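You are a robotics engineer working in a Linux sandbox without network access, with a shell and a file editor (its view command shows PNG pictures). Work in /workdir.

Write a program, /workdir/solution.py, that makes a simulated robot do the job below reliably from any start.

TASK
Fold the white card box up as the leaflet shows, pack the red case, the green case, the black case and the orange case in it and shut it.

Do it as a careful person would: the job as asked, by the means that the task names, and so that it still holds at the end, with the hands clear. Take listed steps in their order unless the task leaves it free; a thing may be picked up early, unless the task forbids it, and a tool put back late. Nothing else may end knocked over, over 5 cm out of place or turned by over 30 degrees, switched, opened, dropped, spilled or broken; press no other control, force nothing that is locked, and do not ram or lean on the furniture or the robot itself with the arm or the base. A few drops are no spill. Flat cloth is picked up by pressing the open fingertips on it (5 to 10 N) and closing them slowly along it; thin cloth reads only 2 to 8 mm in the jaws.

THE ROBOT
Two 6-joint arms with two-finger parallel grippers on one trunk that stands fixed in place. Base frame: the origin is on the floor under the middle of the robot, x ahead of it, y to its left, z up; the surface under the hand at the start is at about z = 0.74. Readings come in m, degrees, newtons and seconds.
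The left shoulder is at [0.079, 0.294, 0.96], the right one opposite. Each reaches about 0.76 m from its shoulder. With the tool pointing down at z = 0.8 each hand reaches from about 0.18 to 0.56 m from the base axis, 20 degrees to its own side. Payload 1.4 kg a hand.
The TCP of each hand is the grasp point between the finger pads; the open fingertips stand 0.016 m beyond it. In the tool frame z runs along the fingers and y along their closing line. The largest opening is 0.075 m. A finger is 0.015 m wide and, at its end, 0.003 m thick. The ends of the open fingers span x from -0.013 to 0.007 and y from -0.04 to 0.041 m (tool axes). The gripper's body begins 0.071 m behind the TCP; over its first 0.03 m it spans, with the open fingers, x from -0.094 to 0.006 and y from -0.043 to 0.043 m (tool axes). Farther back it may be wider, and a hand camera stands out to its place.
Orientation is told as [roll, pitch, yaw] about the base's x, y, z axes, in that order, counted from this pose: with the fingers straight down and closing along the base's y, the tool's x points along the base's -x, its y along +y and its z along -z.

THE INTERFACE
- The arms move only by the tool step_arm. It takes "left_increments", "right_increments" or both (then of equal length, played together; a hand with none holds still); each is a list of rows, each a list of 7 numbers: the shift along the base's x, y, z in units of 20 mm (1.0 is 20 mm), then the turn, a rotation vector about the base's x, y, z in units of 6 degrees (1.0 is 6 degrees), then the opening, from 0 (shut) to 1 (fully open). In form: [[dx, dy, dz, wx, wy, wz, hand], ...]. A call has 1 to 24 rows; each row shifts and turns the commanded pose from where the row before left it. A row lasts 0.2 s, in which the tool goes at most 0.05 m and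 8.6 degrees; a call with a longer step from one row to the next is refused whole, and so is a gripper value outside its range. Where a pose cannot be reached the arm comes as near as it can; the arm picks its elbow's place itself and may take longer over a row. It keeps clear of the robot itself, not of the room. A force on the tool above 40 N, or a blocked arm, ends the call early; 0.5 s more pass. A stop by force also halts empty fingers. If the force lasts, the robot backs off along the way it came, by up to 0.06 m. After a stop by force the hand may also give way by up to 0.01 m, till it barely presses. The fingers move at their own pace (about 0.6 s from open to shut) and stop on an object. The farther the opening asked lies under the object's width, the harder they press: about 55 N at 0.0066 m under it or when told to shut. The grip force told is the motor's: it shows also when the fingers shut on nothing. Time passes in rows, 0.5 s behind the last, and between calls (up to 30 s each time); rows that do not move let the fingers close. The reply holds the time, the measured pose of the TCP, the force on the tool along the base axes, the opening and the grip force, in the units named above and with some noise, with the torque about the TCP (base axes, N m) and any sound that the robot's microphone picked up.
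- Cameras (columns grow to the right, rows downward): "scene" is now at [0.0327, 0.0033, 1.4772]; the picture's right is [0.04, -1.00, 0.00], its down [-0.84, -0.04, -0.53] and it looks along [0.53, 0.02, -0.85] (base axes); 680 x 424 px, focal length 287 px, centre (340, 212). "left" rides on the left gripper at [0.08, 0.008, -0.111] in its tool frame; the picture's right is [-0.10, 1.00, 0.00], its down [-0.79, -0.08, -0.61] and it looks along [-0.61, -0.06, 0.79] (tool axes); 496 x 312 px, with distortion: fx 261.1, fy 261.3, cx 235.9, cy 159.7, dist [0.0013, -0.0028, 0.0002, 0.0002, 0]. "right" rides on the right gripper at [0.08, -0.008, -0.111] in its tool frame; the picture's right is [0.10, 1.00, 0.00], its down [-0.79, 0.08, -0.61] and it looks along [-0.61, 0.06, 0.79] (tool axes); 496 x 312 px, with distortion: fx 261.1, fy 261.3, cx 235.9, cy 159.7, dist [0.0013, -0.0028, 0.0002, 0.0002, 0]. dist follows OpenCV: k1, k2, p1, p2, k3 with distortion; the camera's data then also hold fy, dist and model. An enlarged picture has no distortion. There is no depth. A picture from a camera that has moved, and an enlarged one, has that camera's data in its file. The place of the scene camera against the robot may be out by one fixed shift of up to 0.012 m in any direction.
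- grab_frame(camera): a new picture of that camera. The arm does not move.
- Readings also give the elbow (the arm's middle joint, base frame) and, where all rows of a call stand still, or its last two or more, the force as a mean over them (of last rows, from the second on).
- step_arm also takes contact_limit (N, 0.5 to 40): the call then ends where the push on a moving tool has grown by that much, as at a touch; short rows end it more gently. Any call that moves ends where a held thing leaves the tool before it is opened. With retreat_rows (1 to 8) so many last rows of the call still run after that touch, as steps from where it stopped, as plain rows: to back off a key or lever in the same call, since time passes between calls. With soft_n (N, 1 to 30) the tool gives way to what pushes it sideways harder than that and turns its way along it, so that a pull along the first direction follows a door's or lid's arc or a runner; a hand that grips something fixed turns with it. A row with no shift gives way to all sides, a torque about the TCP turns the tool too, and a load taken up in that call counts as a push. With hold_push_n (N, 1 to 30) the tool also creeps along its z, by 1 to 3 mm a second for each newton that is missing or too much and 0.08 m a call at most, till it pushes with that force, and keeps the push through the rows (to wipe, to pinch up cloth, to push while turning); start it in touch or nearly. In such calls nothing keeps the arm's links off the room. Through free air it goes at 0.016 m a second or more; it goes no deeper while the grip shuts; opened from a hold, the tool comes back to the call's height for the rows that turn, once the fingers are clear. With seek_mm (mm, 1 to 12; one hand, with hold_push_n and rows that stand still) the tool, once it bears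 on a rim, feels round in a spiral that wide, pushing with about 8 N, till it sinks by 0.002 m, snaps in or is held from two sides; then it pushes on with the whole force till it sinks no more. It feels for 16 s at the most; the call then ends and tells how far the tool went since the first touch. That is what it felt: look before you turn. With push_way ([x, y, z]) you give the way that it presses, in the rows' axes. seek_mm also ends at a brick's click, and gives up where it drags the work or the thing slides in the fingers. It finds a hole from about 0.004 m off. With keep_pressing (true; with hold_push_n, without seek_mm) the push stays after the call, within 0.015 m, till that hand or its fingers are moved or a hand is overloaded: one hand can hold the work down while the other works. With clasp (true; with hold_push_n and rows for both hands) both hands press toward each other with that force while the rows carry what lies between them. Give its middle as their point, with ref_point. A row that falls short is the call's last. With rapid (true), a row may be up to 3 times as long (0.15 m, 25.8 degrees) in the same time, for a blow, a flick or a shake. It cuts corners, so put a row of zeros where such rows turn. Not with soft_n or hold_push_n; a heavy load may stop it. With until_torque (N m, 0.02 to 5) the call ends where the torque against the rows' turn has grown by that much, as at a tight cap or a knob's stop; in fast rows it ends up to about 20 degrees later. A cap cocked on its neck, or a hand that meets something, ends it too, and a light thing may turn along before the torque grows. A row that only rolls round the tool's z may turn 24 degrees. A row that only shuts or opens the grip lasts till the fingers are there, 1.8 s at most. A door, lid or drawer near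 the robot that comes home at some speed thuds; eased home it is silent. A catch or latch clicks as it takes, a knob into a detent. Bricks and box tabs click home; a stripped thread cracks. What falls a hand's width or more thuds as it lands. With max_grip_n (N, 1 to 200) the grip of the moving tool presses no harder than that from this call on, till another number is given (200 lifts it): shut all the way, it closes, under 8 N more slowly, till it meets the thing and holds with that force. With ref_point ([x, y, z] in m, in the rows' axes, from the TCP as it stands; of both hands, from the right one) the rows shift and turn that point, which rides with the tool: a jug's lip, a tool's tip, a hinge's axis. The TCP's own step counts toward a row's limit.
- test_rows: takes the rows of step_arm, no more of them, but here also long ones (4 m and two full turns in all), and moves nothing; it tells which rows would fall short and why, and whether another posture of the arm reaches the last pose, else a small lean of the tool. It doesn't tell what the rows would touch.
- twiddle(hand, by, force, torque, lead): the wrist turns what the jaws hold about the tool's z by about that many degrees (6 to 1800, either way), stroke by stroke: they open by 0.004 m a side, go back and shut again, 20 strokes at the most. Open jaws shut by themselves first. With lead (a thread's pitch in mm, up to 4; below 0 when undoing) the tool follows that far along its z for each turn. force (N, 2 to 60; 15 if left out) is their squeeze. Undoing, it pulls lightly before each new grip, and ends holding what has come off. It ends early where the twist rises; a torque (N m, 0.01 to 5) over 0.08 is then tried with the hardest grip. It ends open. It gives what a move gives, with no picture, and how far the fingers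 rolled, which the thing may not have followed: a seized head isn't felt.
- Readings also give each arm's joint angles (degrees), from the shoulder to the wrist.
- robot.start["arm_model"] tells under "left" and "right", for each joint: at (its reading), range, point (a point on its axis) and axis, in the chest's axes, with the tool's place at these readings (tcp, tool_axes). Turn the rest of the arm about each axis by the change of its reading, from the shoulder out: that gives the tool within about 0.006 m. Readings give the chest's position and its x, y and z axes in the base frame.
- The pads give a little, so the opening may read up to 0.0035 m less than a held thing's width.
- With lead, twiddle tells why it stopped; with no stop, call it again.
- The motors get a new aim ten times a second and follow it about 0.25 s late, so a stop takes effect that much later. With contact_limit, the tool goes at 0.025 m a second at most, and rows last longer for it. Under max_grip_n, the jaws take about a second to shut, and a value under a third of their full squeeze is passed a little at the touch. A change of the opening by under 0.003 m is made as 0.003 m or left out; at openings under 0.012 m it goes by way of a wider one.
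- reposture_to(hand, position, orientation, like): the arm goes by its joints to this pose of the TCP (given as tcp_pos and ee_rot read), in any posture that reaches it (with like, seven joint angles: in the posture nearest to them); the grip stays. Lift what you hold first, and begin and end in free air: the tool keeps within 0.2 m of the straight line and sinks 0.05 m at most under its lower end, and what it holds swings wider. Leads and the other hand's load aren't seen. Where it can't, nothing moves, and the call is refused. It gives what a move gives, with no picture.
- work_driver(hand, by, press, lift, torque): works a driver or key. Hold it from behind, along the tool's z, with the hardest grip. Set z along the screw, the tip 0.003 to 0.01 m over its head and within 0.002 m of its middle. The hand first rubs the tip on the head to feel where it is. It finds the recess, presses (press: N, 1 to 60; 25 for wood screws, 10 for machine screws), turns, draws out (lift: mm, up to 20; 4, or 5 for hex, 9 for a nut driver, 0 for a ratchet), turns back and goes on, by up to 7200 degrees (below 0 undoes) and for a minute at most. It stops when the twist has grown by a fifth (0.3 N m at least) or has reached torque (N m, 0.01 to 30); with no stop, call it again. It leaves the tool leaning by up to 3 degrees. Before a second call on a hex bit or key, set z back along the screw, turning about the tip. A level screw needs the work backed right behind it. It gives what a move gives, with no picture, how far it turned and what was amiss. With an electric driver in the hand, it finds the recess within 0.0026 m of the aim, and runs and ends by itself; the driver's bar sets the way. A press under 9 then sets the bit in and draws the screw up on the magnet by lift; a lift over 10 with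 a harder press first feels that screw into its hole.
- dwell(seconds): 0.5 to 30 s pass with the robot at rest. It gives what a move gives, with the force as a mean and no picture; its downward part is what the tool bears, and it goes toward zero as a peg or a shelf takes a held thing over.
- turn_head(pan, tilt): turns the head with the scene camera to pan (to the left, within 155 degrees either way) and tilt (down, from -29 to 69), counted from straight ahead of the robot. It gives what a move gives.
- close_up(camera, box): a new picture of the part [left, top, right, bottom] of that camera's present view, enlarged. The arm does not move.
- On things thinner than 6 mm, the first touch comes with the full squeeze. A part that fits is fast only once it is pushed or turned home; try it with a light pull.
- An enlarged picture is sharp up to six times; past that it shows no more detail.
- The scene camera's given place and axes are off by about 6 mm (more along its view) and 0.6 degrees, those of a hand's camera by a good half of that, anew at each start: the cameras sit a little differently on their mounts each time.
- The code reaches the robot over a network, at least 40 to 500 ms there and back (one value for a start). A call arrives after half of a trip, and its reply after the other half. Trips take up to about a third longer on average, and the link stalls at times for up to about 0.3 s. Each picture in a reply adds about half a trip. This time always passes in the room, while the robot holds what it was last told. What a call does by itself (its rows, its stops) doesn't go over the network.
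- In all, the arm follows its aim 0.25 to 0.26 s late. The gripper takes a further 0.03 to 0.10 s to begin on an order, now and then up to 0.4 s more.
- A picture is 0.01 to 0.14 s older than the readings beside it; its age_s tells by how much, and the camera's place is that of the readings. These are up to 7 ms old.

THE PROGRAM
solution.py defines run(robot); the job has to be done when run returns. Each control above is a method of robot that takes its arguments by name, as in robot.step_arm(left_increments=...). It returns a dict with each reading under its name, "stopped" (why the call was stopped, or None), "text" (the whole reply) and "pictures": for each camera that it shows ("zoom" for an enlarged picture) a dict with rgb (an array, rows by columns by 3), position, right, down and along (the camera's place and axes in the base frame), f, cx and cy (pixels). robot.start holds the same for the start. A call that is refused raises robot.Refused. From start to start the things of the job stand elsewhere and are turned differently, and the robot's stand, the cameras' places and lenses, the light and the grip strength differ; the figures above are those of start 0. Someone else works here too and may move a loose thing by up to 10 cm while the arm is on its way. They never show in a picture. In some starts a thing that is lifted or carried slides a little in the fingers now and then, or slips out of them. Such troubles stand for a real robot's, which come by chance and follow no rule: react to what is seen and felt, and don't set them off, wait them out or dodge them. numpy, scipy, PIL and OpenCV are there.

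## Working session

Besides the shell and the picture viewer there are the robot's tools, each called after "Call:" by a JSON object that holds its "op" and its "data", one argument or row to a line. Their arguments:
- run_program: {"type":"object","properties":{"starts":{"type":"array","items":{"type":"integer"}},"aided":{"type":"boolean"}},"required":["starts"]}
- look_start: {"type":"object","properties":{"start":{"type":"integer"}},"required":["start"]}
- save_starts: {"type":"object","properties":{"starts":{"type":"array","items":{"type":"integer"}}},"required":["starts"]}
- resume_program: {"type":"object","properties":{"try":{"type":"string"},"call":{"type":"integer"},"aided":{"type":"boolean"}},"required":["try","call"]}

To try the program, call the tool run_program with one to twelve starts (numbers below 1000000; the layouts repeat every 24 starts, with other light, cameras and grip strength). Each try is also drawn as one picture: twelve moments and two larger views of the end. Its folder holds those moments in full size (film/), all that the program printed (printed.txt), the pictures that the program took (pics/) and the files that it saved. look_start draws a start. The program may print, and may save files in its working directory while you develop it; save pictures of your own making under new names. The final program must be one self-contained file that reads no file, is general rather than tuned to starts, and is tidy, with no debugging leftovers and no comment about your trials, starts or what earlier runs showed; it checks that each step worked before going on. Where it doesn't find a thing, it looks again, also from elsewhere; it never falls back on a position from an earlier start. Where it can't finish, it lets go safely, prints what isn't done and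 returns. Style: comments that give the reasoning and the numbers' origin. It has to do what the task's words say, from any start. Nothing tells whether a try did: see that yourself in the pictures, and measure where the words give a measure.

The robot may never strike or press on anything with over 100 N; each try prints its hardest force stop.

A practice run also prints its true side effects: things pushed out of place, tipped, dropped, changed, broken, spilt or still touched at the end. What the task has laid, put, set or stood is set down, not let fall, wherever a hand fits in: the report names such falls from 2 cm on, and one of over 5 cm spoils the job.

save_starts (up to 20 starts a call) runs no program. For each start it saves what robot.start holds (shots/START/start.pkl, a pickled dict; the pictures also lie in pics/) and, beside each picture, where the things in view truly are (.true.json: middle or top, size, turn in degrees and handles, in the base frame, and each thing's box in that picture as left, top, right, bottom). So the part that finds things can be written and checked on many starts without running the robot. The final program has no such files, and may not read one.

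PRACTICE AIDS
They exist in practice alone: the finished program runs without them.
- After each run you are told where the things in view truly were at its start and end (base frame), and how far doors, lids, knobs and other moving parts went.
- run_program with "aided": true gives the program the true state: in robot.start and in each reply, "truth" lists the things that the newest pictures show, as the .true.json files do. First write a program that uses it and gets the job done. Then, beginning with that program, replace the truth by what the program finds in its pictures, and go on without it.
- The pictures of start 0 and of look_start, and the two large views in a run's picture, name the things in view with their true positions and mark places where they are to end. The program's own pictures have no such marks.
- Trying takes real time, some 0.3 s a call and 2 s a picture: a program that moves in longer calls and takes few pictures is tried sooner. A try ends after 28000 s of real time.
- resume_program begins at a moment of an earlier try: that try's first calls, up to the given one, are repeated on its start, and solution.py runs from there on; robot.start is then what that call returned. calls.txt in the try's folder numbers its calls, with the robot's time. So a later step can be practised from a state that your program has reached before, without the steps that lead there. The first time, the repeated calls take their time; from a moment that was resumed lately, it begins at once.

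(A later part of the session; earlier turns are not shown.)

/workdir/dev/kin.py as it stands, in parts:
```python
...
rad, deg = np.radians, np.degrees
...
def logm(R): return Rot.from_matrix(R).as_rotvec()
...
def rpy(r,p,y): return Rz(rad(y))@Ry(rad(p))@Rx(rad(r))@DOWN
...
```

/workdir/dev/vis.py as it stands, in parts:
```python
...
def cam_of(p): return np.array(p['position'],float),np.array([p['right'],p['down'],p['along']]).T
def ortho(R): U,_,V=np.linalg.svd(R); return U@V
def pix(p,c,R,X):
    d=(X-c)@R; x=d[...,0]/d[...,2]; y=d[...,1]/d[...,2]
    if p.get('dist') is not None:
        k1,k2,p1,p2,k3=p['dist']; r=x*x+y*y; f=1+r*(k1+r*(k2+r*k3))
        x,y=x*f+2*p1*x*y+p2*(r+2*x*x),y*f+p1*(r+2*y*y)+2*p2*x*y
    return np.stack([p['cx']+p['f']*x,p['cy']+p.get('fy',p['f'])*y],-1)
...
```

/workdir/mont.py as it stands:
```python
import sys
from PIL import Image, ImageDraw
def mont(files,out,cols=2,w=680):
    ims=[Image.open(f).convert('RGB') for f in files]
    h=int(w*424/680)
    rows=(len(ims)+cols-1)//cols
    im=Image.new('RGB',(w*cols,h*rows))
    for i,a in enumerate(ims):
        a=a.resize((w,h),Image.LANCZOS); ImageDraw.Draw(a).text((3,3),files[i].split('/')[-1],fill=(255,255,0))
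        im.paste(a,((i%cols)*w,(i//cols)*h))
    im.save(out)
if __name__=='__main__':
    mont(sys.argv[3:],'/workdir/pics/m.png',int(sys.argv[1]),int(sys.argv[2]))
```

Call:
{"op": "run_program", "data": {
  "starts": [11],
  "aided": true
}}

```text
start 11: the program ran to its end; ended at 24 s after 11 calls; force stops 0; side effects: none; picture: runs/008_start11/film.png
truly, at the start (base frame, m): white card box middle [0.408, -0.022, 0.741], turned -95.0 degrees; red case middle [0.374, 0.252, 0.749], turned 41.0 degrees; white card box inside top [0.41, -0.022, 0.743], turned -95.0 degrees; green case middle [0.328, 0.166, 0.749], turned -9.0 degrees; black case middle [0.371, -0.205, 0.749], turned 134.0 degrees; orange case middle [0.516, -0.233, 0.749], turned -113.0 degrees; white card box left front ear middle [0.332, 0.093, 0.741], turned to -0.0 degrees (shut 90.0, open 0.0); white card box left side middle [0.417, 0.086, 0.741], turned to 0.0 degrees (shut 90.0, open 0.0); white card box wall top middle [0.3, -0.013, 0.741], turned to -0.0 degrees (shut 90.0, open 0.0); white card box right front ear middle [0.315, -0.123, 0.741], turned to -0.0 degrees (shut 90.0, open 0.0); white card box front wall middle [0.325, -0.015, 0.741], turned to -0.0 degrees (shut 90.0, open 0.0); white card box inner wall middle [0.276, -0.011, 0.741], turned to 0.0 degrees (shut 90.0, open 0.0); white card box right side middle [0.4, -0.13, 0.741], turned to 0.0 degrees (shut 90.0, open 0.0); white card box left back ear middle [0.499, 0.079, 0.741], turned to 0.0 degrees (shut 90.0, open 0.0); slim brass core middle [0.34, -0.33, 0.751], turned -90.0 degrees; white card box back wall middle [0.491, -0.028, 0.741], turned to -0.0 degrees (shut 90.0, open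 0.0)
truly, at the end (base frame, m): white card box middle [0.408, -0.022, 0.741], turned -95.0 degrees; red case middle [0.374, 0.252, 0.749], turned 41.0 degrees; white card box inside top [0.41, -0.022, 0.743], turned -95.0 degrees; green case middle [0.328, 0.166, 0.749], turned -9.0 degrees; black case middle [0.371, -0.205, 0.749], turned 134.0 degrees; orange case middle [0.516, -0.233, 0.749], turned -113.0 degrees; stout brass core middle [0.34, -0.39, 0.751], turned -90.0 degrees; pressure plate middle [0.325, -0.5, 0.744], turned -90.0 degrees; slim brass core middle [0.34, -0.33, 0.751], turned -90.0 degrees; yellow mould half middle [0.43, -0.36, 0.748], turned -90.0 degrees; thumb nut middle [0.34, -0.615, 0.747], turned -90.0 degrees; mould clamp middle [0.46, -0.5, 0.776], turned -90.0 degrees; white card box wall top middle [0.3, -0.013, 0.741], turned to -0.0 degrees (shut 90.0, open 0.0); white card box front wall middle [0.325, -0.015, 0.741], turned to -0.0 degrees (shut 90.0, open 0.0); white card box inner wall middle [0.276, -0.011, 0.741], turned to 0.0 degrees (shut 90.0, open 0.0); white card box left front ear middle [0.332, 0.093, 0.741], turned to -0.0 degrees (shut 90.0, open 0.0)
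truly, parts that move: white card box left front ear turns from 90 (shut) to 0 (open) degrees: -0 at the start, -0 to -0 on the way, -0 at the end; white card box left side turns from 90 (shut) to 0 (open) degrees: 0 at the start, 0 to 0 on the way, 0 at the end; white card box wall top turns from 90 (shut) to 0 (open) degrees: -0 at the start, -0 to -0 on the way, -0 at the end; white card box right front ear turns from 90 (shut) to 0 (open) degrees: -0 at the start, -0 to -0 on the way, -0 at the end; white card box front wall turns from 90 (shut) to 0 (open) degrees: -0 at the start, -0 to -0 on the way, -0 at the end; white card box inner wall turns from 90 (shut) to 0 (open) degrees: 0 at the start, 0 to 0 on the way, 0 at the end; white card box right side turns from 90 (shut) to 0 (open) degrees: 0 at the start, 0 to 0 on the way, 0 at the end; white card box left back ear turns from 90 (shut) to 0 (open) degrees: 0 at the start, 0 to 0 on the way, 0 at the end
x 12.782220834295378 [0.4893 0.0978 1.034 ]
y 24.2881554716427 [0.3085 0.018  1.0227]
```

```bash
cd /workdir; R=$(ls -d runs/* | tail -1); python3 mont.py 2 680 $R/g*0.png $R/gx1.png runs/007*/h[123].png
```

```text
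(no output)
```

View /workdir/pics/m.png

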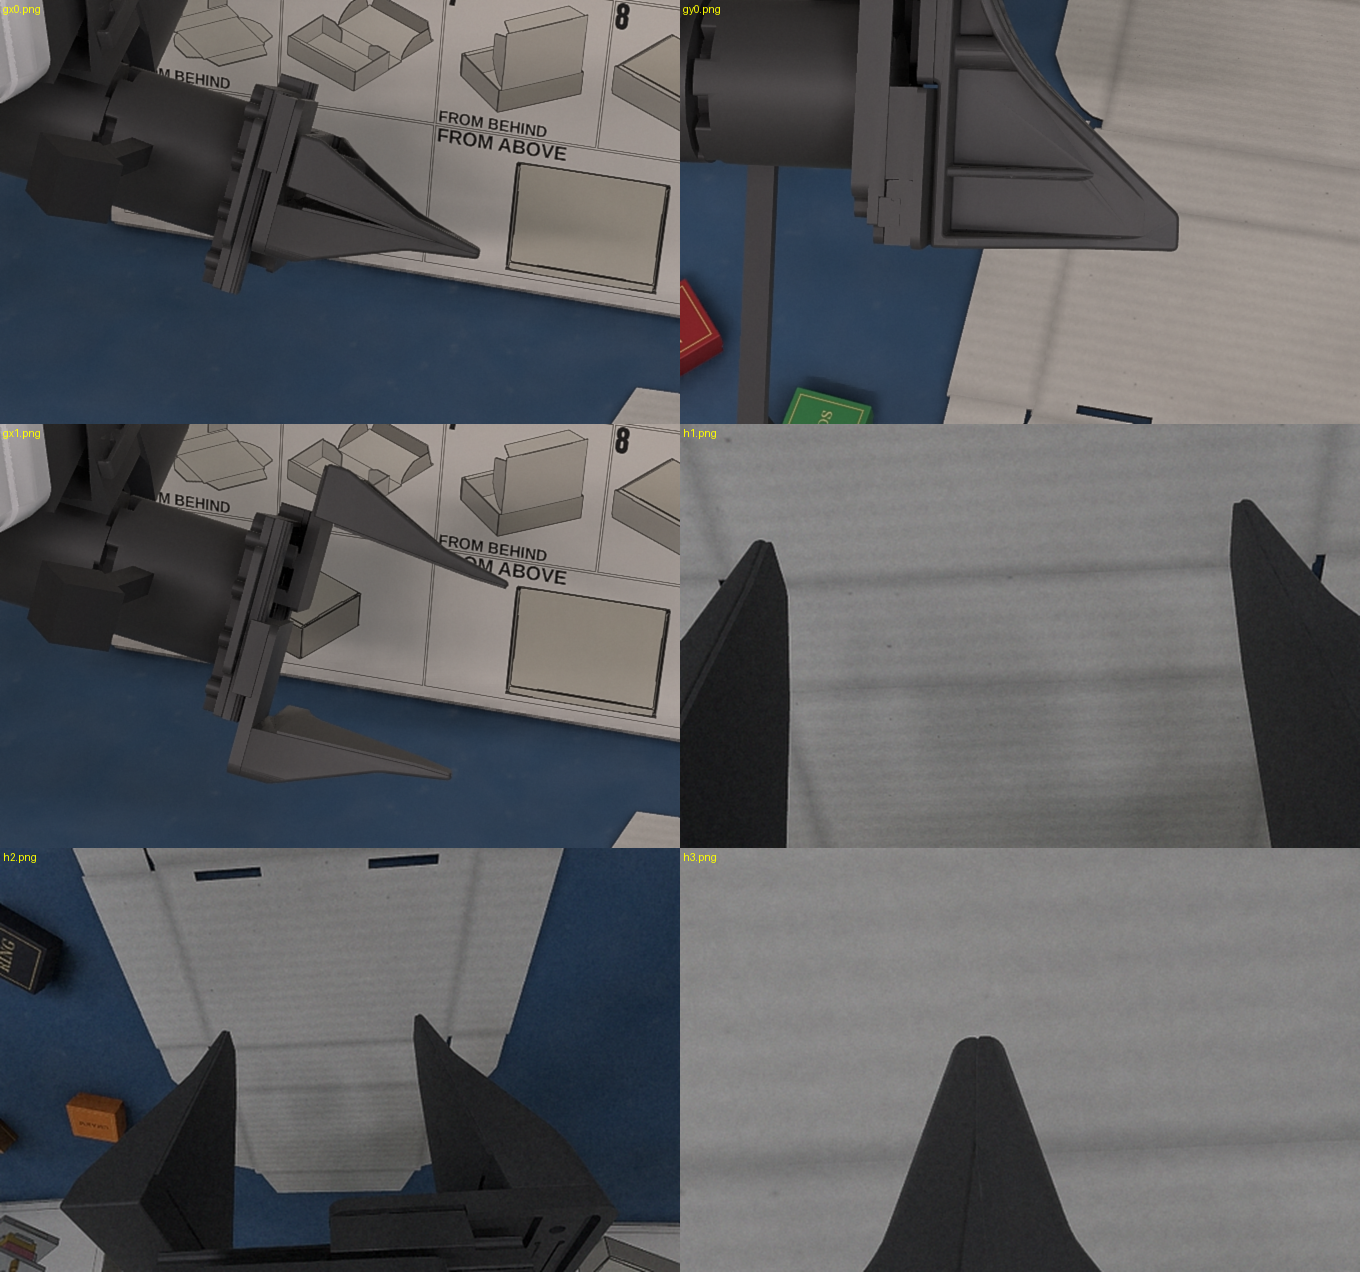

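```bash
cd /workdir/dev; cat > t_tip.py <<'EOF'
from kin import *
exec(open('vis.py').read())
import pickle
np.set_printoptions(precision=2,suppress=True,linewidth=200)
def apex(p,guess,r=26):
    k=p['f']/261; g=p['rgb'].astype(np.float32).mean(2)
    x0,y0=(guess-r*k).astype(int).clip(0); x1,y1=(guess+r*k).astype(int)
    w=cv2.resize(g[y0:y1,x0:x1],None,fx=4,fy=4,interpolation=cv2.INTER_CUBIC); w=cv2.GaussianBlur(w,(0,0),2)
    lo,hi=np.percentile(w,[3,70]); lab,n=ndi.label(w<(lo+hi)/2)
    m=lab==np.bincount(lab[-1],minlength=2)[1:].argmax()+1
    ys,xs=np.nonzero(m); top=ys.min(); cap=ys<top+4*k*1.5
    return np.array([x0+(xs[cap].mean()+.5)/4,y0+top/4])
d=pickle.load(open('../runs/007_start11/h1.pkl','rb')); p=d['pic']
tp=np.array(d['r']['left_tcp_pos']);tR=rpy(*d['r']['left_ee_rot']); c,R=cam_of(p)
print('cam in tool',(c-tp)@tR*1000,(tR.T@R).T.round(4).tolist())
for sg in (1,-1):
    g=pix(p,c,R,tp+tR@[.007,sg*.0385,.016]); print(g,apex(p,g))
d=pickle.load(open('../runs/007_start11/h3.pkl','rb')); p=d['pic'];c,R=cam_of(p)
tp=np.array(d['r']['left_tcp_pos']);tR=rpy(*d['r']['left_ee_rot'])
g=pix(p,c,R,tp+tR@[.007,0,.016]); print(g,apex(p,g),p['f'])
for i in range(6):
  s=pickle.load(open(f'../shots/{i}/start.pkl','rb'))
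  for h in ('left','right'):
    p=s['pictures'][h];c,R=cam_of(p);tp=np.array(s[h+'_tcp_pos']);tR=rpy(*s[h+'_ee_rot'])
    print(i,h,(c-tp)@tR*1000,deg(logm(tR.T@ortho(R))),p['f'],p['cx'],p['cy'],p['dist'],p['rgb'].shape)
EOF
python3 t_tip.py
```

```text
cam in tool [  81.03    8.1  -110.99] [[-0.0975, 0.9953, -0.0021], [-0.7869, -0.0784, -0.6121], [-0.6094, -0.058, 0.7908]]
[405.26  50.31] [412.52  55.5 ]
[65.45 79.65] [59.73 85.25]
[218.74 128.04] [218.81 138.5 ] 1292.4
0 left [  81.03    8.   -111.07] [-28.47 -31.28  91.65] 261.1 235.9 159.7 [ 0. -0.  0.  0.  0.] (312, 496, 3)
0 right [  79.09   -6.85 -112.49] [-30.57 -27.63  81.03] 261.1 235.9 159.7 [ 0. -0.  0.  0.  0.] (312, 496, 3)
1 left [  80.78    8.17 -111.15] [-28.34 -31.43  91.79] 261.1 235.9 159.7 [ 0. -0.  0.  0.  0.] (312, 496, 3)
1 right [  79.33   -6.86 -112.24] [-30.55 -27.73  81.16] 261.1 235.9 159.7 [ 0. -0.  0.  0.  0.] (312, 496, 3)
2 left [  80.92    8.15 -111.26] [-28.34 -31.34  91.73] 261.1 235.9 159.7 [ 0. -0.  0.  0.  0.] (312, 496, 3)
2 right [  79.41   -6.52 -112.43] [-30.49 -27.76  81.1 ] 261.1 235.9 159.7 [ 0. -0.  0.  0.  0.] (312, 496, 3)
3 left [  80.94    8.15 -111.32] [-28.3  -31.4   91.84] 261.1 235.9 159.7 [ 0. -0.  0.  0.  0.] (312, 496, 3)
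3 right [  79.37   -6.9  -112.16] [-30.5  -27.77  81.15] 261.1 235.9 159.7 [ 0. -0.  0.  0.  0.] (312, 496, 3)
4 left [  80.83    8.21 -111.12] [-28.52 -31.35  91.71] 261.1 235.9 159.7 [ 0. -0.  0.  0.  0.] (312, 496, 3)
4 right [  79.5    -7.02 -112.27] [-30.59 -27.68  81.07] 261.1 235.9 159.7 [ 0. -0.  0.  0.  0.] (312, 496, 3)
5 left [  80.74    8.39 -111.33] [-28.5  -31.4   91.74] 261.1 235.9 159.7 [ 0. -0.  0.  0.  0.] (312, 496, 3)
5 right [  79.32   -6.84 -112.2 ] [-30.58 -27.7   81.09] 261.1 235.9 159.7 [ 0. -0.  0.  0.  0.] (312, 496, 3)
```

```bash
mkdir -p /workdir/src; cd /workdir/src; cat > a_kin.py <<'EOF'
import cv2
import numpy as np
from scipy import ndimage as ndi
from scipy.optimize import least_squares
from scipy.spatial.transform import Rotation

rad, deg = np.radians, np.degrees
HANDS = ("left", "right")
SIDE = {"left": 1, "right": -1}
TABLE = 0.74


class Trouble(Exception):
    """A step that could not be done."""


# ---------------------------------------------------------------- geometry

def rot_x(a):
    c, s = np.cos(a), np.sin(a)
    return np.array([[1, 0, 0], [0, c, -s], [0, s, c]])


def rot_y(a):
    c, s = np.cos(a), np.sin(a)
    return np.array([[c, 0, s], [0, 1, 0], [-s, 0, c]])


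def rot_z(a):
    c, s = np.cos(a), np.sin(a)
    return np.array([[c, -s, 0], [s, c, 0], [0, 0, 1]])


def turn(vector):
    return cv2.Rodrigues(np.asarray(vector, float))[0]


def turn_vector(R):
    return Rotation.from_matrix(R).as_rotvec()


def unit(v):
    return np.asarray(v, float) / np.linalg.norm(v)


def wrap(a, period=2 * np.pi):
    return (a + period / 2) % period - period / 2


DOWN = np.diag([-1.0, 1.0, -1.0])


def from_angles(roll, pitch, yaw):
    """Tool axes for an orientation as the readings give it."""
    return rot_z(rad(yaw)) @ rot_y(rad(pitch)) @ rot_x(rad(roll)) @ DOWN


# ---------------------------------------------------------------- the arms
# Link lengths and joint ranges are those of robot.start["arm_model"], without its idle third
# joint. Poses in this program are those of the middle of the fingers' end, not of the TCP.

LOW = rad([-148, -88, 2, -88, 2, -118])
HIGH = rad([173, 118, 175, 88, 178, 118])
LEVEL = np.array([[0.0, 0, 1], [0, 1, 0], [-1, 0, 0]])   # tool axes of the straight wrist
TIP = np.array([0.001, 0, 0.016])                        # the fingers' end, from the TCP
WRIST = np.array([0.045, 0, 0.1823])                     # the fingers' end, from the wrist
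GAP = 0.075


def chain(hand, q):
    """Points and axes of the six joints, then place and axes of the fingers' end."""
    s = SIDE[hand]
    R1 = rot_z(-s * q[0])
    R2 = R1 @ rot_y(q[1])
    R3 = R2 @ rot_y(q[2] - np.pi / 2)
    R4 = R3 @ rot_y(q[3])
    R5 = R4 @ rot_z(s * (q[4] - np.pi / 2))
    R = R5 @ rot_x(-s * q[5]) @ LEVEL
    points = np.cumsum([[0.06, 0.3 * s, 0.96], R1 @ [0.02, 0, 0], R2 @ [0, 0, 0.264],
                        R3 @ [0.245, 0, 0.06], R4 @ [0.074, 0, 0], [0, 0, 0]], axis=0)
    axes = np.array([[0, 0, -s], R1[:, 1], R1[:, 1], R1[:, 1], s * R4[:, 2], -s * R5[:, 0]])
    return points, axes, points[5] + R @ WRIST, R


def forward(hand, q):
    return chain(hand, q)[2:]


def inverse(hand, p, R):
    """Joint angles with the elbow up, or None where the arm is too short."""
    s = SIDE[hand]
    w = p - R @ WRIST - [0.06, 0.3 * s, 0.96]
    swing = np.arctan2(w[1], w[0])
    M = rot_z(-swing) @ R @ LEVEL.T
    pitch = np.arctan2(-M[2, 0], M[0, 0])
    out, up = np.hypot(w[0], w[1]) - 0.02 - 0.074 * np.cos(pitch), w[2] + 0.074 * np.sin(pitch)
    upper, fore = 0.264, np.hypot(0.245, 0.06)
    c = (out ** 2 + up ** 2 - upper ** 2 - fore ** 2) / (2 * upper * fore)
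    if abs(c) > 1:
        return None
    bend = np.arccos(c)
    shoulder = np.arctan2(out, up) - np.arctan2(fore * np.sin(bend), upper + fore * c)
    elbow = bend + np.arctan2(0.06, 0.245)
    return np.array([-s * swing, shoulder, elbow, pitch - shoulder - elbow + np.pi / 2,
                     np.pi / 2 + s * np.arcsin(np.clip(M[1, 0], -1, 1)),
                     -s * np.arctan2(-M[1, 2], M[1, 1])])


def spare(hand, p, R):
    """Degrees left to the nearest joint limit; a nearly straight elbow counts as one."""
    q = inverse(hand, p, R)
    if q is None:
        return -90.0
    return deg(min((q - LOW).min(), (HIGH - q).min(), q[2] - rad(22)))


def jacobian(hand, q):
    points, axes, p, _ = chain(hand, q)
    return np.cross(axes, p - points).T


def sag(hand, q):
    """The two wrist hinges give 0.8 degrees per N m under the gripper's weight."""
    points, axes, _, R = chain(hand, q)
    out = np.zeros(6)
    for j in (3, 4):
        lever = 1.05 * (points[5] - points[j]) + 0.7 * 0.07 * R[:, 2]
        out[j] = rad(0.8) * axes[j] @ np.cross(lever, [0, 0, -9.81])
    return out
EOF
cat > b_move.py <<'EOF'


# ---------------------------------------------------------------- motion

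STIFFNESS = np.array([80.0, 80, 80, 10, 10, 10])        # N m per radian, from pressing on a table
FRICTION = rad([0.25, 0.62, 0.40, 0.25, 0.35, 0.35])    # how far a moving joint trails its command


class Way:
    """A waypoint: place and axes of the fingers' end, opening (m), push on the work (N)."""

    def __init__(self, p=None, R=None, gap=None, push=(0, 0, 0)):
        self.p = None if p is None else np.array(p, float)
        self.R, self.gap, self.push = R, gap, np.array(push, float)

    def after(self, last):
        return Way(last.p if self.p is None else self.p, last.R if self.R is None else self.R,
                   last.gap if self.gap is None else self.gap, self.push)

    def toward(self, other, t):
        return Way(self.p + t * (other.p - self.p), turn(t * turn_vector(other.R @ self.R.T)) @ self.R,
                   self.gap + t * (other.gap - self.gap), self.push + t * (other.push - self.push))


class Arm:
    """One arm: where it truly is, and the commands that bring it to a true pose."""

    def __init__(self, hand, reply):
        self.hand = hand
        self.offset = np.zeros(6)      # true joint angles less their readings
        self.droop = np.zeros(6)       # readings less commands, apart from friction
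        self.read(reply)
        self.restart()

    def read(self, reply):
        R = from_angles(*reply[self.hand + "_ee_rot"])
        self.told = (np.array(reply[self.hand + "_tcp_pos"]) + R @ TIP, R)
        self.q = inverse(self.hand, *self.told)
        if self.q is None:
            self.q = rad(np.delete(reply[self.hand + "_joint angles"], 2))
        self.gap = reply[self.hand + "_opening"]
        self.force = np.array(reply[self.hand + "_wrist_force"])

    def restart(self):
        """At the start and after a stop the robot's command is the pose that it reads."""
        self.command, self.q_command = self.told, self.q.copy()
        self.q_aim, self.way = self.q.copy(), np.zeros(6)
        self.goal = Way(*self.pose(), min(self.gap, GAP))

    def pose(self):
        return forward(self.hand, self.q + self.offset + sag(self.hand, self.q))

    def reading_for(self, p, R):
        q = inverse(self.hand, p, R)
        if q is None or (q < LOW).any() or (q > HIGH).any():
            raise Trouble(f"the {self.hand} hand can't reach {np.round(p, 3)}")
        return q - self.offset - sag(self.hand, q)

    def row(self, goal):
        """The row that leads on to goal, with friction and the wanted push allowed for."""
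        q = self.reading_for(goal.p, goal.R)
        self.way = np.clip(self.way + (q - self.q_aim) / rad(0.15), -1, 1)
        self.q_aim, self.goal = q, goal
        load = jacobian(self.hand, q).T @ goal.push / STIFFNESS
        return self.row_to(q + self.way * FRICTION - self.droop + load)

    def row_to(self, q):
        self.q_command = np.clip(q, LOW + 0.005, HIGH - 0.005)
        (p0, R0), (p, R) = self.command, forward(self.hand, self.q_command)
        self.command = (p, R)
        shift, spin = (p - R @ TIP) - (p0 - R0 @ TIP), turn_vector(R @ R0.T)
        return [*(shift / 0.02).tolist(), *(deg(spin) / 6).tolist(), float(np.clip(self.goal.gap / GAP, 0, 1))]

    def miss(self):
        return self.pose()[0] - self.goal.p

    def load(self):
        """The force on the fingers' end, from how far the joints are bent off their command."""
        torque = STIFFNESS * (self.q - self.q_command - self.droop + self.way * FRICTION)
        weight = 1 / (STIFFNESS * FRICTION)
        return np.linalg.lstsq(jacobian(self.hand, self.q).T * weight[:, None], torque * weight, rcond=None)[0]


class Body:
    """Both arms, moved together along waypoints."""

    def __init__(self, robot):
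        self.robot = robot
        self.arm = {h: Arm(h, robot.start) for h in HANDS}

    def send(self, rows, **options):
        count = len(next(iter(rows.values())))
        size = int(np.ceil(count / np.ceil(count / 24)))
        for i in range(0, count, size):
            reply = self.robot.step_arm(**{h + "_increments": r[i:i + size] for h, r in rows.items()}, **options)
            self.reply = reply
            for arm in self.arm.values():
                arm.read(reply)
            if reply["stopped"]:
                for h in rows:
                    self.arm[h].restart()
                raise Trouble(f"a move was stopped: {reply['stopped']}")

    def move(self, paths, step=0.015, spin=5.0, rest=0, **options):
        """Straight lines through each hand's waypoints, step (m) and spin (degrees) a row at most."""
        paths = {h: [p] if isinstance(p, Way) else p for h, p in paths.items()}
        last = {h: self.arm[h].goal for h in paths}
        goals = {h: [] for h in paths}
        for i in range(max(map(len, paths.values()))):
            ends = {h: p[i].after(last[h]) if i < len(p) else last[h] for h, p in paths.items()}
            count = max(max(np.linalg.norm(e.p - last[h].p) / step,
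                            deg(np.linalg.norm(turn_vector(e.R @ last[h].R.T))) / spin,
                            np.linalg.norm(e.push - last[h].push) / 3,
                            abs(e.gap - last[h].gap) / 0.025, 1) for h, e in ends.items())
            count = int(np.ceil(count - 1e-6))
            for h, e in ends.items():
                goals[h] += [last[h].toward(e, (k + 1) / count) for k in range(count)]
            last = ends
        for h in paths:
            for g in goals[h]:
                self.arm[h].reading_for(g.p, g.R)
        self.send({h: [self.arm[h].row(g) for g in goals[h] + goals[h][-1:] * rest] for h in paths}, **options)

    def travel(self, paths, **options):
        """A brisk move through free air; the miss at its end tells how the arm droops."""
        self.move(paths, step=0.03, spin=6.0, **options)
        for h in paths:
            arm = self.arm[h]
            arm.droop += 0.35 * np.clip(arm.q - arm.q_aim, -0.03, 0.03)

    def settle(self, hands, within=0.0015, tries=3):
        """Take up what is left of the miss, in free air."""
        for _ in range(tries):
            rows = {}
            for h in hands:
                arm = self.arm[h]
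                if np.linalg.norm(arm.miss()) > within:
                    error = arm.q_aim - arm.q
                    way = np.where(abs(error) > rad(0.2), np.sign(error), arm.way)
                    q = arm.q_command + np.where(way * arm.way < 0, (way - arm.way) * FRICTION * 0.8, 0)
                    arm.way = way
                    rows[h] = [arm.row_to(q + np.where(abs(error) > rad(0.12), 0.8 * error, 0))]
            if not rows:
                return
            self.send(rows)
EOF
cat > c_see.py <<'EOF'


# ---------------------------------------------------------------- the box
# Box frame: origin on the table under the middle of the floor, x toward the lid, y to the left,
# z up. The outline is the left half of the flat blank in mm, measured on an enlarged picture.

HALF = np.array([
    (-151.5, 0), (-151.5, 30.2), (-154.6, 32), (-154.6, 63), (-151.5, 65.5), (-151.5, 80.8), (-111.5, 84),
    (-104.7, 84), (-104.7, 87), (-58.5, 87), (-58.5, 90), (-113, 90), (-113, 117.8), (-93.3, 127.5),
    (-58.5, 127.5), (-58.5, 129.5), (58.5, 129.5), (58.5, 127.5), (89, 127.5), (108.8, 117.6), (108.8, 90),
    (58.5, 90), (58.5, 86.5), (104.7, 86.5), (104.7, 82.5), (111.5, 82.5), (112.3, 88.7), (116.5, 95.2),
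    (125, 103), (135.5, 109.8), (149, 116.6), (197, 116.6), (210.3, 82.5), (216.5, 82.5), (216.5, 77.3),
    (251.3, 65), (251.3, 0)]) / 1000
OUTLINE = np.vstack([HALF, (HALF * [1, -1])[-2:0:-1]])
CARD = 0.002      # height of the flat card's upper face


def rim_points(polygon, step=0.004, shortest=0.008, trim=0.003):
    """Points along a polygon's sides, and the outward normals there."""
    x, y = polygon.T
    sense = np.sign(np.sum(x * np.roll(y, -1) - y * np.roll(x, -1)))
    points, normals = [], []
    for a, b in zip(polygon, np.roll(polygon, -1, 0)):
        length = np.linalg.norm(b - a)
        if length >= shortest:
            t = (b - a) / length
            for s in np.linspace(trim, length - trim, int((length - 2 * trim) / step) + 1):
                points.append(a + t * s)
                normals.append(sense * np.array([t[1], -t[0]]))
    return np.array(points), np.array(normals)


def blank_rim():
    """The blank's rim against the table, without the narrow slits beside the ears."""
    p, n = rim_points(OUTLINE)
    keep = ~((abs(abs(p[:, 1]) - 0.088) < 0.004) & (abs(n[:, 1]) > 0.9) & (p[:, 0] < 0.11))
    return np.c_[p, np.full(len(p), CARD)][keep], np.c_[n, np.zeros(len(n))][keep]


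class Frame:
    """A place and turn on the table."""

    def __init__(self, x, y, yaw):
        self.x, self.y, self.yaw = x, y, wrap(yaw)
        self.origin, self.R = np.array([x, y, TABLE]), rot_z(yaw)

    def __call__(self, *point):
        return self.origin + np.asarray(point[0] if len(point) == 1 else point, float) @ self.R.T

    def local(self, point):
        return (np.asarray(point) - self.origin) @ self.R

    def __repr__(self):
        return f"({self.x:.4f}, {self.y:.4f}, {deg(self.yaw):.1f} deg)"


# ---------------------------------------------------------------- pictures

class View:
    """A picture and the camera that took it."""

    def __init__(self, picture):
        self.rgb = picture["rgb"]
        self.smooth = cv2.GaussianBlur(self.rgb.astype(np.float32), (0, 0), 0.7)
        self.place = np.array(picture["position"], float)
        u, _, v = np.linalg.svd(np.array([picture["right"], picture["down"], picture["along"]]).T)
        self.axes = u @ v
        self.f = np.array([picture["f"], picture.get("fy", picture["f"])])
        self.centre = np.array([picture["cx"], picture["cy"]])
        self.dist = picture.get("dist")

    def pixel(self, points, place=None, axes=None):
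        d = (np.asarray(points) - (self.place if place is None else place)) @ (self.axes if axes is None else axes)
        depth = np.maximum(d[..., 2], 1e-3)
        x, y = d[..., 0] / depth, d[..., 1] / depth
        if self.dist is not None:
            k1, k2, p1, p2, k3 = self.dist
            r = np.minimum(x * x + y * y, 2.0)
            g = 1 + r * (k1 + r * (k2 + r * k3))
            x, y = x * g + 2 * p1 * x * y + p2 * (r + 2 * x * x), y * g + p1 * (r + 2 * y * y) + 2 * p2 * x * y
        return np.stack([x, y], -1) * self.f + self.centre

    def inside(self, uv, border=4):
        return ((uv > border) & (uv < np.array(self.rgb.shape[1::-1]) - border)).all(-1)

    def colour(self, uv):
        uv = (uv - 0.5).astype(np.float32)
        return cv2.remap(self.smooth, uv[..., 0], uv[..., 1], cv2.INTER_LINEAR)

    def top_view(self, x, y, z):
        """The picture laid on a level grid; what lies outside it is black."""
        X, Y = np.meshgrid(x, y, indexing="ij")
        return self.colour(self.pixel(np.stack([X, Y, np.full_like(X, z)], -1)))

    def rim(self, points, normals, reach):
        """Seek the step from card to table across each rim point: found?, pixel, pixel normal."""
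        uv = self.pixel(points)
        along = self.pixel(points + 0.001 * np.cross(normals, [0, 0, 1.0])) - uv
        n = along[:, ::-1] * [1, -1]
        n /= np.linalg.norm(n, axis=1)[:, None] + 1e-9
        n *= np.sign((n * (self.pixel(points + 0.001 * normals) - uv)).sum(1))[:, None]
        t = np.arange(-reach - 3, reach + 3.01, 0.5)
        profile = self.colour(uv[:, None] + n[:, None] * t[None, :, None])
        drop = np.zeros(profile.shape[:2])
        drop[:, 2:-2] = profile[:, :-4, 0] - profile[:, 4:, 0]
        valid = drop * (blueness(np.roll(profile, -6, 1)) > 0.12)
        valid[:, :6] = valid[:, -6:] = 0
        k, i = np.clip(valid.argmax(1), 1, len(t) - 2), np.arange(len(uv))
        a, b, c = drop[i, k - 1], drop[i, k], drop[i, k + 1]
        peak = t[k] + 0.5 * np.clip(0.5 * (a - c) / np.minimum(a - 2 * b + c, -1e-6), -1, 1)
        return self.inside(uv) & (valid[i, k] > 12), uv + n * peak[:, None], n


def blueness(rgb):
    """About 0.35 on the blue table and near 0 on card, arms and walls."""
    return (rgb[..., 2] - rgb[..., 0]) / (rgb[..., 2] + rgb[..., 0] + 10)


def find_blank(view):
    """Slide and turn the outline over a top view: card inside it, table around it."""
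    cell = 0.004
    x, y = np.arange(-0.05, 1.0, cell), np.arange(-0.65, 0.65, cell)
    top = view.top_view(x, y, TABLE + CARD)
    table = blueness(top) > 0.17
    card = ~table & (top[..., 0] > 2.0 * np.median(top[table][:, 0]))
    seen = card.astype(np.float32) - table
    half, best = 68, (-1, None)
    for yaw in rad(np.arange(0, 360, 3)):
        shape = np.zeros((2 * half + 1,) * 2, np.uint8)
        corners = (OUTLINE - [0.05, 0]) @ rot_z(yaw)[:2, :2].T / cell + half
        cv2.fillPoly(shape, [np.round(corners[:, ::-1] * 16).astype(np.int32)], 1, shift=4)
        ring = cv2.dilate(shape, np.ones((7, 7), np.uint8)) - shape
        band = shape - cv2.erode(shape, np.ones((7, 7), np.uint8))
        pattern = (0.2 * shape / shape.sum() + 0.4 * band / band.sum() - 0.4 * ring / ring.sum()).astype(np.float32)
        _, score, _, (j, i) = cv2.minMaxLoc(cv2.matchTemplate(seen, pattern, cv2.TM_CCORR))
        if score > best[0]:
            best = (score, Frame(x[i + half] - 0.05 * np.cos(yaw), y[j + half] - 0.05 * np.sin(yaw), yaw))
    return best


def fit_camera(view, frame, reaches):
    """Move the view's camera till the blank's rim fits; gives the number of points that agree."""
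    points, normals = blank_rim()
    points, normals = frame(points), normals @ frame.R.T
    for reach in reaches:
        found, uv, n = view.rim(points, normals, reach)
        if found.sum() < 30:
            return 0

        def misses(x):
            seen = view.pixel(points[found], view.place + x[:3], turn(x[3:]) @ view.axes)
            return np.r_[((seen - uv[found]) * n[found]).sum(1), x[:3] / 0.02, x[3:] / 0.1]

        fit = least_squares(misses, np.zeros(6), loss="cauchy", f_scale=max(0.4, reach / 6), x_scale=0.01)
        view.place, view.axes = view.place + fit.x[:3], turn(fit.x[3:]) @ view.axes
    view.spread = np.linalg.inv(fit.jac.T @ fit.jac) * 0.4 ** 2
    return int((abs(fit.fun[:-6]) < 0.7).sum())


def finger_apex(view, guess):
    """The outermost point of a dark fingertip that stands before the white card."""
    scale = view.f[0] / 261
    x0, y0 = np.maximum(guess - 26 * scale, 0).astype(int)
    x1, y1 = (guess + 26 * scale).astype(int)
    grey = cv2.resize(view.smooth[y0:y1, x0:x1].mean(2), None, fx=4, fy=4, interpolation=cv2.INTER_CUBIC)
    dark, light = np.percentile(grey, [3, 70])
    parts, _ = ndi.label(grey < (dark + light) / 2)
    rows, columns = np.nonzero(parts == np.bincount(parts[-1], minlength=2)[1:].argmax() + 1)
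    if len(rows) == 0 or light < 1.6 * dark:
        return None
    return np.array([x0 + (columns[rows < rows.min() + 6 * scale].mean() + 0.5) / 4, y0 + rows.min() / 4])
EOF
cat > d_cal.py <<'EOF'


# ---------------------------------------------------------------- finding one's place

APEX = np.array([[0.006, 0.0385, -0.0005], [0.006, -0.0385, -0.0005]])   # open fingertips in a hand picture
PARK = {h: (np.array([0.27, 0.40 * SIDE[h], 0.93]), DOWN) for h in HANDS}


class Eyes(Body):
    """The body with its cameras, and the calibration of both on the flat blank."""

    def __init__(self, robot):
        super().__init__(robot)
        self.mount = {}
        for h in HANDS:
            view, (p, R) = View(robot.start["pictures"][h]), self.arm[h].told
            self.mount[h] = ((view.place - p) @ R, R.T @ view.axes)
        self.scene_error = np.zeros(6)
        self.overview = self.corrected(View(robot.start["pictures"]["scene"]), "scene")

    def corrected(self, view, camera):
        if camera == "scene":
            view.place = view.place + self.scene_error[:3]
            view.axes = turn(self.scene_error[3:]) @ view.axes
        else:
            p, R = self.arm[camera].pose()
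            view.place, view.axes = p + R @ self.mount[camera][0], R @ self.mount[camera][1]
        return view

    def look(self, camera, box=None):
        if box is None:
            picture = self.robot.grab_frame(camera=camera)["pictures"][camera]
        else:
            picture = self.robot.close_up(camera=camera, box=[int(b) for b in box])["pictures"]["zoom"]
        view = self.corrected(View(picture), camera)
        if camera == "scene" and box is None:
            self.overview = view
        return view

    def look_at(self, points, border=6):
        """An enlarged scene picture that holds these points."""
        uv = self.overview.pixel(np.atleast_2d(points))
        size = np.array(self.overview.rgb.shape[1::-1])
        middle, half = (uv.min(0) + uv.max(0)) / 2, (uv.max(0) - uv.min(0)) / 2 + border
        half = size * min(max((half / size).max(), 1 / 12), 0.5)
        middle = np.clip(middle, half, size - half)
        return self.look("scene", np.r_[middle - half, middle + half])

    def park(self, hands=HANDS):
        self.travel({h: Way(*PARK[h]) for h in hands})

    def calibrate(self):
        """Joint offsets, camera mounts and the blank's place, from views of the flat blank."""
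        score, frame = find_blank(self.look("scene"))
        print('blank', score, frame)
        scene = self.look_at(frame(np.c_[OUTLINE, np.zeros(len(OUTLINE))]), 10)
        told = (scene.place, scene.axes)
        print('scene', fit_camera(scene, frame, (14, 8, 4, 3)))
        shots, tips = [], {}
        for h in HANDS:
            s = SIDE[h]
            middle = frame(0.03, 0, 0)
            for i, (yaw, pitch, roll, height) in enumerate([(-30, -10, 0, .10), (0, -5, 22, .12), (20, -22, -10, .11), (-45, -25, -15, .13), (-85, -10, 0, .11), (-70, -5, 25, .13), (-40, 12, 0, .12)]):
                R = from_angles(s * roll, pitch, s * yaw)
                sight = R @ self.mount[h][1] @ unit([0, -0.2, 1])
                eye = middle + sight * (height + 0.12) / sight[2]
                p = eye - R @ self.mount[h][0]
                toward = unit([0.06 - p[0], 0.3 * s - p[1], 0])
                while spare(h, p, R) < 8 and np.linalg.norm(p[:2] - middle[:2]) < 0.2:
                    p = p + 0.01 * toward
                if spare(h, p, R) < 8:
                    continue
                self.travel({h: Way(p, R, GAP)})
                view = self.look(h)
                count = fit_camera(view, frame, (30, 15, 8, 4, 3))
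                print(h, i, count, p, self.arm[h].miss() * 1000)
                if count > 60:
                    shots.append((h, self.arm[h].q, self.arm[h].way.copy(), frame.local(view.place), frame.R.T @ view.axes, view.spread))
                if h not in tips:
                    view = self.look(h, (140, 100, 340, 225))
                    p, R = self.arm[h].pose()
                    found = [finger_apex(view, uv) for uv in view.pixel(p + APEX @ R.T)]
                    if all(uv is not None for uv in found):
                        tips[h] = (np.array(found) - view.centre) / view.f
            self.park([h])
        self.raw = (shots, tips, dict(self.mount), frame)
        x = solve_calibration(shots, tips, self.mount, frame)
        for h, part in zip(HANDS, x[:24].reshape(2, 12)):
            self.arm[h].offset = part[:6]
            self.mount[h] = (self.mount[h][0] + part[6:9], turn(part[9:]) @ self.mount[h][1])
            self.arm[h].goal = Way(*self.arm[h].pose(), self.arm[h].goal.gap)
        self.box = Frame(*x[24:27])
        place, axes = self.box(frame.local(scene.place)), self.box.R @ frame.R.T @ scene.axes
        self.scene_error = np.r_[place - told[0], turn_vector(axes @ told[1].T)]
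        print('box', self.box, 'scene', self.scene_error[:3] * 1000, deg(self.scene_error[3:]))


def solve_calibration(shots, tips, mounts, frame):
    def misses(x, raw=False):
        box, out, plain = Frame(*x[24:27]), [], []
        parts = dict(zip(HANDS, x[:24].reshape(2, 12)))
        eye = {h: (mounts[h][0] + parts[h][6:9], turn(parts[h][9:]) @ mounts[h][1]) for h in HANDS}
        for (h, q, way, place, axes, _), weight in zip(shots, weights):
            p, R = forward(h, q + parts[h][:6] + sag(h, q))
            miss = np.r_[p + R @ eye[h][0] - box(place), turn_vector(R @ eye[h][1] @ (box.R @ axes).T)]
            out.append(weight @ miss)
            plain.append(np.r_[miss[:3] * 1000, deg(miss[3:])])
        for h, seen in tips.items():
            d = (APEX - eye[h][0]) @ eye[h][1]
            out.append((d[:, :2] / d[:, 2:] - seen).ravel() / 0.002)
        if raw:
            return np.array(plain), out[len(shots):]
        prior = np.r_[np.full(6, 0.03), np.full(3, 0.004), np.full(3, 0.007)]
        return np.r_[np.concatenate(out), x[:24] / np.r_[prior, prior]]

    weights = []
    for h, q, _, place, _, spread in shots:
        points, axes, _, _ = chain(h, q)
        play = np.c_[np.cross(axes, frame(place) - points), axes].T * rad([0.15, 0.08, 0.08, 0.1, 0.1, 0.1])
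        weights.append(np.linalg.cholesky(np.linalg.inv(spread + play @ play.T + np.diag([3e-4] * 3 + [1e-3] * 3) ** 2)).T)
    fit = least_squares(misses, np.r_[np.zeros(24), frame.x, frame.y, frame.yaw], loss="soft_l1", f_scale=2, x_scale=0.01)
    plain, tip = misses(fit.x, True)
    print('cal rms', plain.std(0), tip)
    for part in fit.x[:24].reshape(2, 12):
        print('  ', deg(part[:6]), part[6:9] * 1000, deg(part[9:]))
    return fit.x
EOF
cat > z_dev.py <<'EOF'


import pickle, glob, sys
from PIL import Image
np.set_printoptions(precision=2, suppress=True, linewidth=200)
class Tap:
    def __init__(s, robot, n=0):
        s._r = robot; s.n = n; s.start = robot.start; s.Refused = robot.Refused; s.truth = robot.start.get('truth'); s.t = 0
    def __getattr__(s, name):
        f = getattr(s._r, name)
        def g(**k):
            s.n += 1
            r = f(**k)
            if r.get('pictures'): s.truth = r.get('truth')
            s.t = r.get('time', s.t)
            return r
        return g
def checkpoint(j, name):
    d = {k: v for k, v in j.__dict__.items() if k != 'robot'}
    pickle.dump((j.robot.n, plainify(d)), open(f'ck_{name}.pkl', 'wb')); print('CK', name, j.robot.n, j.robot.t)
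def plainify(o):
    if type(o).__name__ in ('Arm', 'Way', 'Frame', 'View'): return {'__c': type(o).__name__, 'd': plainify(o.__dict__)}
    if isinstance(o, dict): return {k: plainify(v) for k, v in o.items()}
    if isinstance(o, (list, tuple)): return type(o)(plainify(v) for v in o)
    return o
def revive(o):
    if isinstance(o, dict) and '__c' in o:
        c = globals()[o['__c']]; x = c.__new__(c); x.__dict__.update(revive(o['d'])); return x
    if isinstance(o, dict): return {k: revive(v) for k, v in o.items()}
    if isinstance(o, (list, tuple)): return type(o)(revive(v) for v in o)
    return o
def restore(cls, robot, run, name):
    n, d = pickle.load(open(glob.glob(f'/workdir/runs/{run:03d}_*/ck_{name}.pkl')[0], 'rb'))
    j = cls.__new__(cls); j.__dict__.update(revive(d)); j.robot = Tap(robot, n); return j
def state(j):
    t = j.robot.truth or []
    sh = lambda n: ''.join(w[0] for w in n[15:].split()) + ('' if n[15:] != 'left side' else '')
    return ' '.join(f"{sh(o['name'])}={o['now']:.0f}" for o in t if 'now' in o and 'box' in o['name']) + ' ' + str([(o['centre'], o['yaw'] + 90, o['tilt']) for o in t if o['name'] == 'white card box'])
def snap(j, name, at=(0, 0, .02), r=.1, cam='scene'):
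    v = j.look_at(j.box(np.array(at) + np.array([[r, r, 0], [-r, -r, 0], [r, -r, 0], [-r, r, 0]]) * [.6, 1, 1]), 0) if cam == 'scene' else j.look(cam)
    Image.fromarray(v.rgb).save(name + '.png')
    pickle.dump(plainify(dict(view=v, box=j.box, truth=j.robot.truth, arm=j.arm)), open(name + '.pkl', 'wb'))
    print(name, j.robot.t, state(j)); return v
def tell(j, tag, hs=HANDS):
    print(tag, *[f"{h[0]}: {j.box.local(j.arm[h].pose()[0])*1000} miss{j.arm[h].miss()@j.box.R*1000} load{j.arm[h].load()@j.box.R} gap{j.arm[h].gap*1000:.1f}" for h in hs])
EOF
cat > x1.py <<'EOF'
def run(robot):
    j = Eyes(Tap(robot))
    j.park(); j.calibrate(); checkpoint(j, 'cal')
    snap(j, 'a', r=.2)
EOF
cat > ../mk.sh <<'EOF'
#!/bin/bash
cd /workdir/src; cat [a-w]_*.py z_dev.py $1.py > ../solution.py; python3 -m py_compile ../solution.py
EOF
../mk.sh x1
```

```text
(no output)
```

Call:
{"op": "run_program", "data": {
  "starts": [11],
  "aided": true
}}

```text
start 11: the program ran to its end; ended at 49 s after 36 calls; force stops 0; side effects: none; picture: runs/009_start11/film.png
truly, at the start (base frame, m): white card box middle [0.408, -0.022, 0.741], turned -95.0 degrees; red case middle [0.374, 0.252, 0.749], turned 41.0 degrees; white card box inside top [0.41, -0.022, 0.743], turned -95.0 degrees; green case middle [0.328, 0.166, 0.749], turned -9.0 degrees; black case middle [0.371, -0.205, 0.749], turned 134.0 degrees; orange case middle [0.516, -0.233, 0.749], turned -113.0 degrees; white card box left front ear middle [0.332, 0.093, 0.741], turned to -0.0 degrees (shut 90.0, open 0.0); white card box left side middle [0.417, 0.086, 0.741], turned to 0.0 degrees (shut 90.0, open 0.0); white card box wall top middle [0.3, -0.013, 0.741], turned to -0.0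 degrees (shut 90.0, open 0.0); white card box right front ear middle [0.315, -0.123, 0.741], turned to -0.0 degrees (shut 90.0, open 0.0); white card box front wall middle [0.325, -0.015, 0.741], turned to -0.0 degrees (shut 90.0, open 0.0); white card box inner wall middle [0.276, -0.011, 0.741], turned to 0.0 degrees (shut 90.0, open 0.0); white card box right side middle [0.4, -0.13, 0.741], turned to 0.0 degrees (shut 90.0, open 0.0); white card box left back ear middle [0.499, 0.079, 0.741], turned to 0.0 degrees (shut 90.0, open 0.0); slim brass core middle [0.34, -0.33, 0.751], turned -90.0 degrees; white card box back wall middle [0.491, -0.028, 0.741], turned to -0.0 degrees (shut 90.0, open 0.0)
truly, at the end (base frame, m): white card box middle [0.408, -0.022, 0.741], turned -95.0 degrees; red case middle [0.374, 0.252, 0.749], turned 41.0 degrees; white card box inside top [0.41, -0.022, 0.743], turned -95.0 degrees; green case middle [0.328, 0.166, 0.749], turned -9.0 degrees; black case middle [0.371, -0.205, 0.749], turned 134.0 degrees; orange case middle [0.516, -0.233, 0.749], turned -113.0 degrees; stout brass core middle [0.34, -0.39, 0.751], turned -90.0 degrees; slim brass core middle [0.34, -0.33, 0.751], turned -90.0 degrees; pressure plate middle [0.325, -0.5, 0.744], turned -90.0 degrees; yellow mould half middle [0.43, -0.36, 0.748], turned -90.0 degrees; mould clamp middle [0.46, -0.5, 0.776], turned -90.0 degrees; thumb nut middle [0.34, -0.615, 0.747], turned -90.0 degrees; brass sprue bush middle [0.52, -0.36, 0.762], turned -90.0 degrees; bush block middle [0.52, -0.36, 0.75], turned -90.0 degrees; thumb nut middle [0.34, -0.68, 0.747], turned -90.0 degrees; white card box right front ear middle [0.315, -0.123, 0.741], turned to -0.0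 degrees (shut 90.0, open 0.0)
truly, parts that move: white card box left front ear turns from 90 (shut) to 0 (open) degrees: -0 at the start, -0 to -0 on the way, -0 at the end; white card box left side turns from 90 (shut) to 0 (open) degrees: 0 at the start, 0 to 0 on the way, 0 at the end; white card box wall top turns from 90 (shut) to 0 (open) degrees: -0 at the start, -0 to -0 on the way, -0 at the end; white card box right front ear turns from 90 (shut) to 0 (open) degrees: -0 at the start, -0 to -0 on the way, -0 at the end; white card box front wall turns from 90 (shut) to 0 (open) degrees: -0 at the start, -0 to -0 on the way, -0 at the end; white card box inner wall turns from 90 (shut) to 0 (open) degrees: 0 at the start, 0 to 0 on the way, 0 at the end; white card box right side turns from 90 (shut) to 0 (open) degrees: 0 at the start, 0 to 0 on the way, 0 at the end; white card box left back ear turns from 90 (shut) to 0 (open) degrees: 0 at the start, 0 to 0 on the way, 0 at the end
blank 0.7930495738983154 (0.4123, -0.0208, -6.0 deg)
scene 278
left 0 162 [0.39 0.01 0.85] [-1.27 -0.86  0.72]
left 1 192 [0.28 0.04 0.87] [-0.08 -1.23 -0.88]
left 2 187 [ 0.29 -0.03  0.89] [-1.35  0.07 -0.23]
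left 3 231 [0.35 0.17 0.91] [ 0.33  0.47 -1.54]
left 4 165 [0.44 0.04 0.86] [-0.72  0.02  0.74]
left 5 179 [0.36 0.02 0.88] [-1.25  0.18 -0.29]
left 6 147 [0.35 0.05 0.84] [ 0.28 -0.31  0.15]
right 0 172 [ 0.39 -0.06  0.85] [-2.06  1.25  0.39]
right 1 208 [ 0.31 -0.05  0.87] [ 0.1   0.42 -0.15]
right 2 196 [ 0.29 -0.01  0.88] [0.08 1.61 0.72]
right 3 245 [ 0.35 -0.22  0.91] [-0.63 -0.33 -1.09]
right 4 159 [ 0.44 -0.09  0.86] [0.19 0.32 0.6 ]
right 5 184 [ 0.36 -0.07  0.88] [0.68 1.86 0.21]
right 6 155 [ 0.37 -0.08  0.84] [ 0.27 -0.56  1.05]
cal rms [0.72 0.9  0.61 0.21 0.12 0.26] [array([-0.88, -0.36,  0.87, -0.23]), array([-0.17, -0.43,  0.52, -0.49])]
   [-0.96  0.25  0.18 -0.73 -0.99 -3.39] [-1.78 -0.14  3.9 ] [-0.    0.09  0.02]
   [ 0.12  0.04 -0.06 -1.54 -0.29  0.83] [5.7  1.24 3.98] [-0.24 -0.31  0.18]
box (0.4124, -0.0182, -4.1 deg) scene [13.28 -1.99  1.27] [0.13 0.83 0.6 ]
CK cal 35 47.7
a 47.7 rfe=-0 [([0.408, -0.022, 0.741], -5.0, 0)]
```

```bash
cd /workdir/src; cat >> z_dev.py <<'EOF'
def W(j, p, rpy=None, gap=None, push=(0, 0, 0), off=(0, 0, 0)):
    R = j.box.R @ (from_angles(*rpy) if len(np.shape(rpy)) == 1 else rpy)
    return Way(j.box(np.array(p) / 1000) - R @ np.array(off) / 1000, R, None if gap is None else gap / 1000, j.box.R @ np.array(push, float))
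EOF
cat > x1.py <<'EOF'
def run(robot):
    j = restore(Eyes, robot, 9, 'cal')
    RR = (15, 0, 0); RL = (-15, 0, 0)
    L = lambda v, z, push=(0, 0, 0): W(j, (0, v, z), RL, 60, push, (0, 30, 0))
    j.travel({'right': W(j, (0, -40, 40), RR, 0), 'left': L(140, 40)})
    j.move({'right': [W(j, (0, -40, 2), RR, 0), W(j, (0, -40, 1), RR, 0, (0, 0, -8))], 'left': [L(138, 0), L(138, -1, (0, 0, -2))]}, step=.01); tell(j, 'down')
    snap(j, 'a0', (0, .11, .01), .05)
    j.move({'left': L(129, -1, (0, -2.5, -1))}, step=.003); tell(j, 'in')
    snap(j, 'a1', (0, .11, .01), .05)
    j.move({'left': L(127, 8, (0, -2, 0))}, step=.003); tell(j, 'lift')
    snap(j, 'a2', (0, .11, .01), .05)
    j.move({'left': [L(118, 16, (0, -.5, 0)), L(100, 22), L(88, 24)]}, step=.005); tell(j, '90')
    snap(j, 'a3', (0, .11, .01), .05)
    j.move({'left': L(130, 24)}, step=.01); tell(j, 'rel')
    snap(j, 'a4', (0, .11, .01), .05)
    j.robot.dwell(seconds=10)
    snap(j, 'a5', (0, .11, .01), .05)
    j.move({'left': [L(88, 24), L(65, 22)]}, step=.008); tell(j, '135')
    snap(j, 'a6', (0, .11, .01), .05)
    j.move({'left': [L(88, 24), L(125, 24)]}, step=.01); tell(j, 'rel')
    snap(j, 'a7', (0, .11, .01), .05)
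    j.robot.dwell(seconds=20)
    snap(j, 'a8', (0, .11, .01), .05)
EOF
../mk.sh x1
```

```text
(no output)
```

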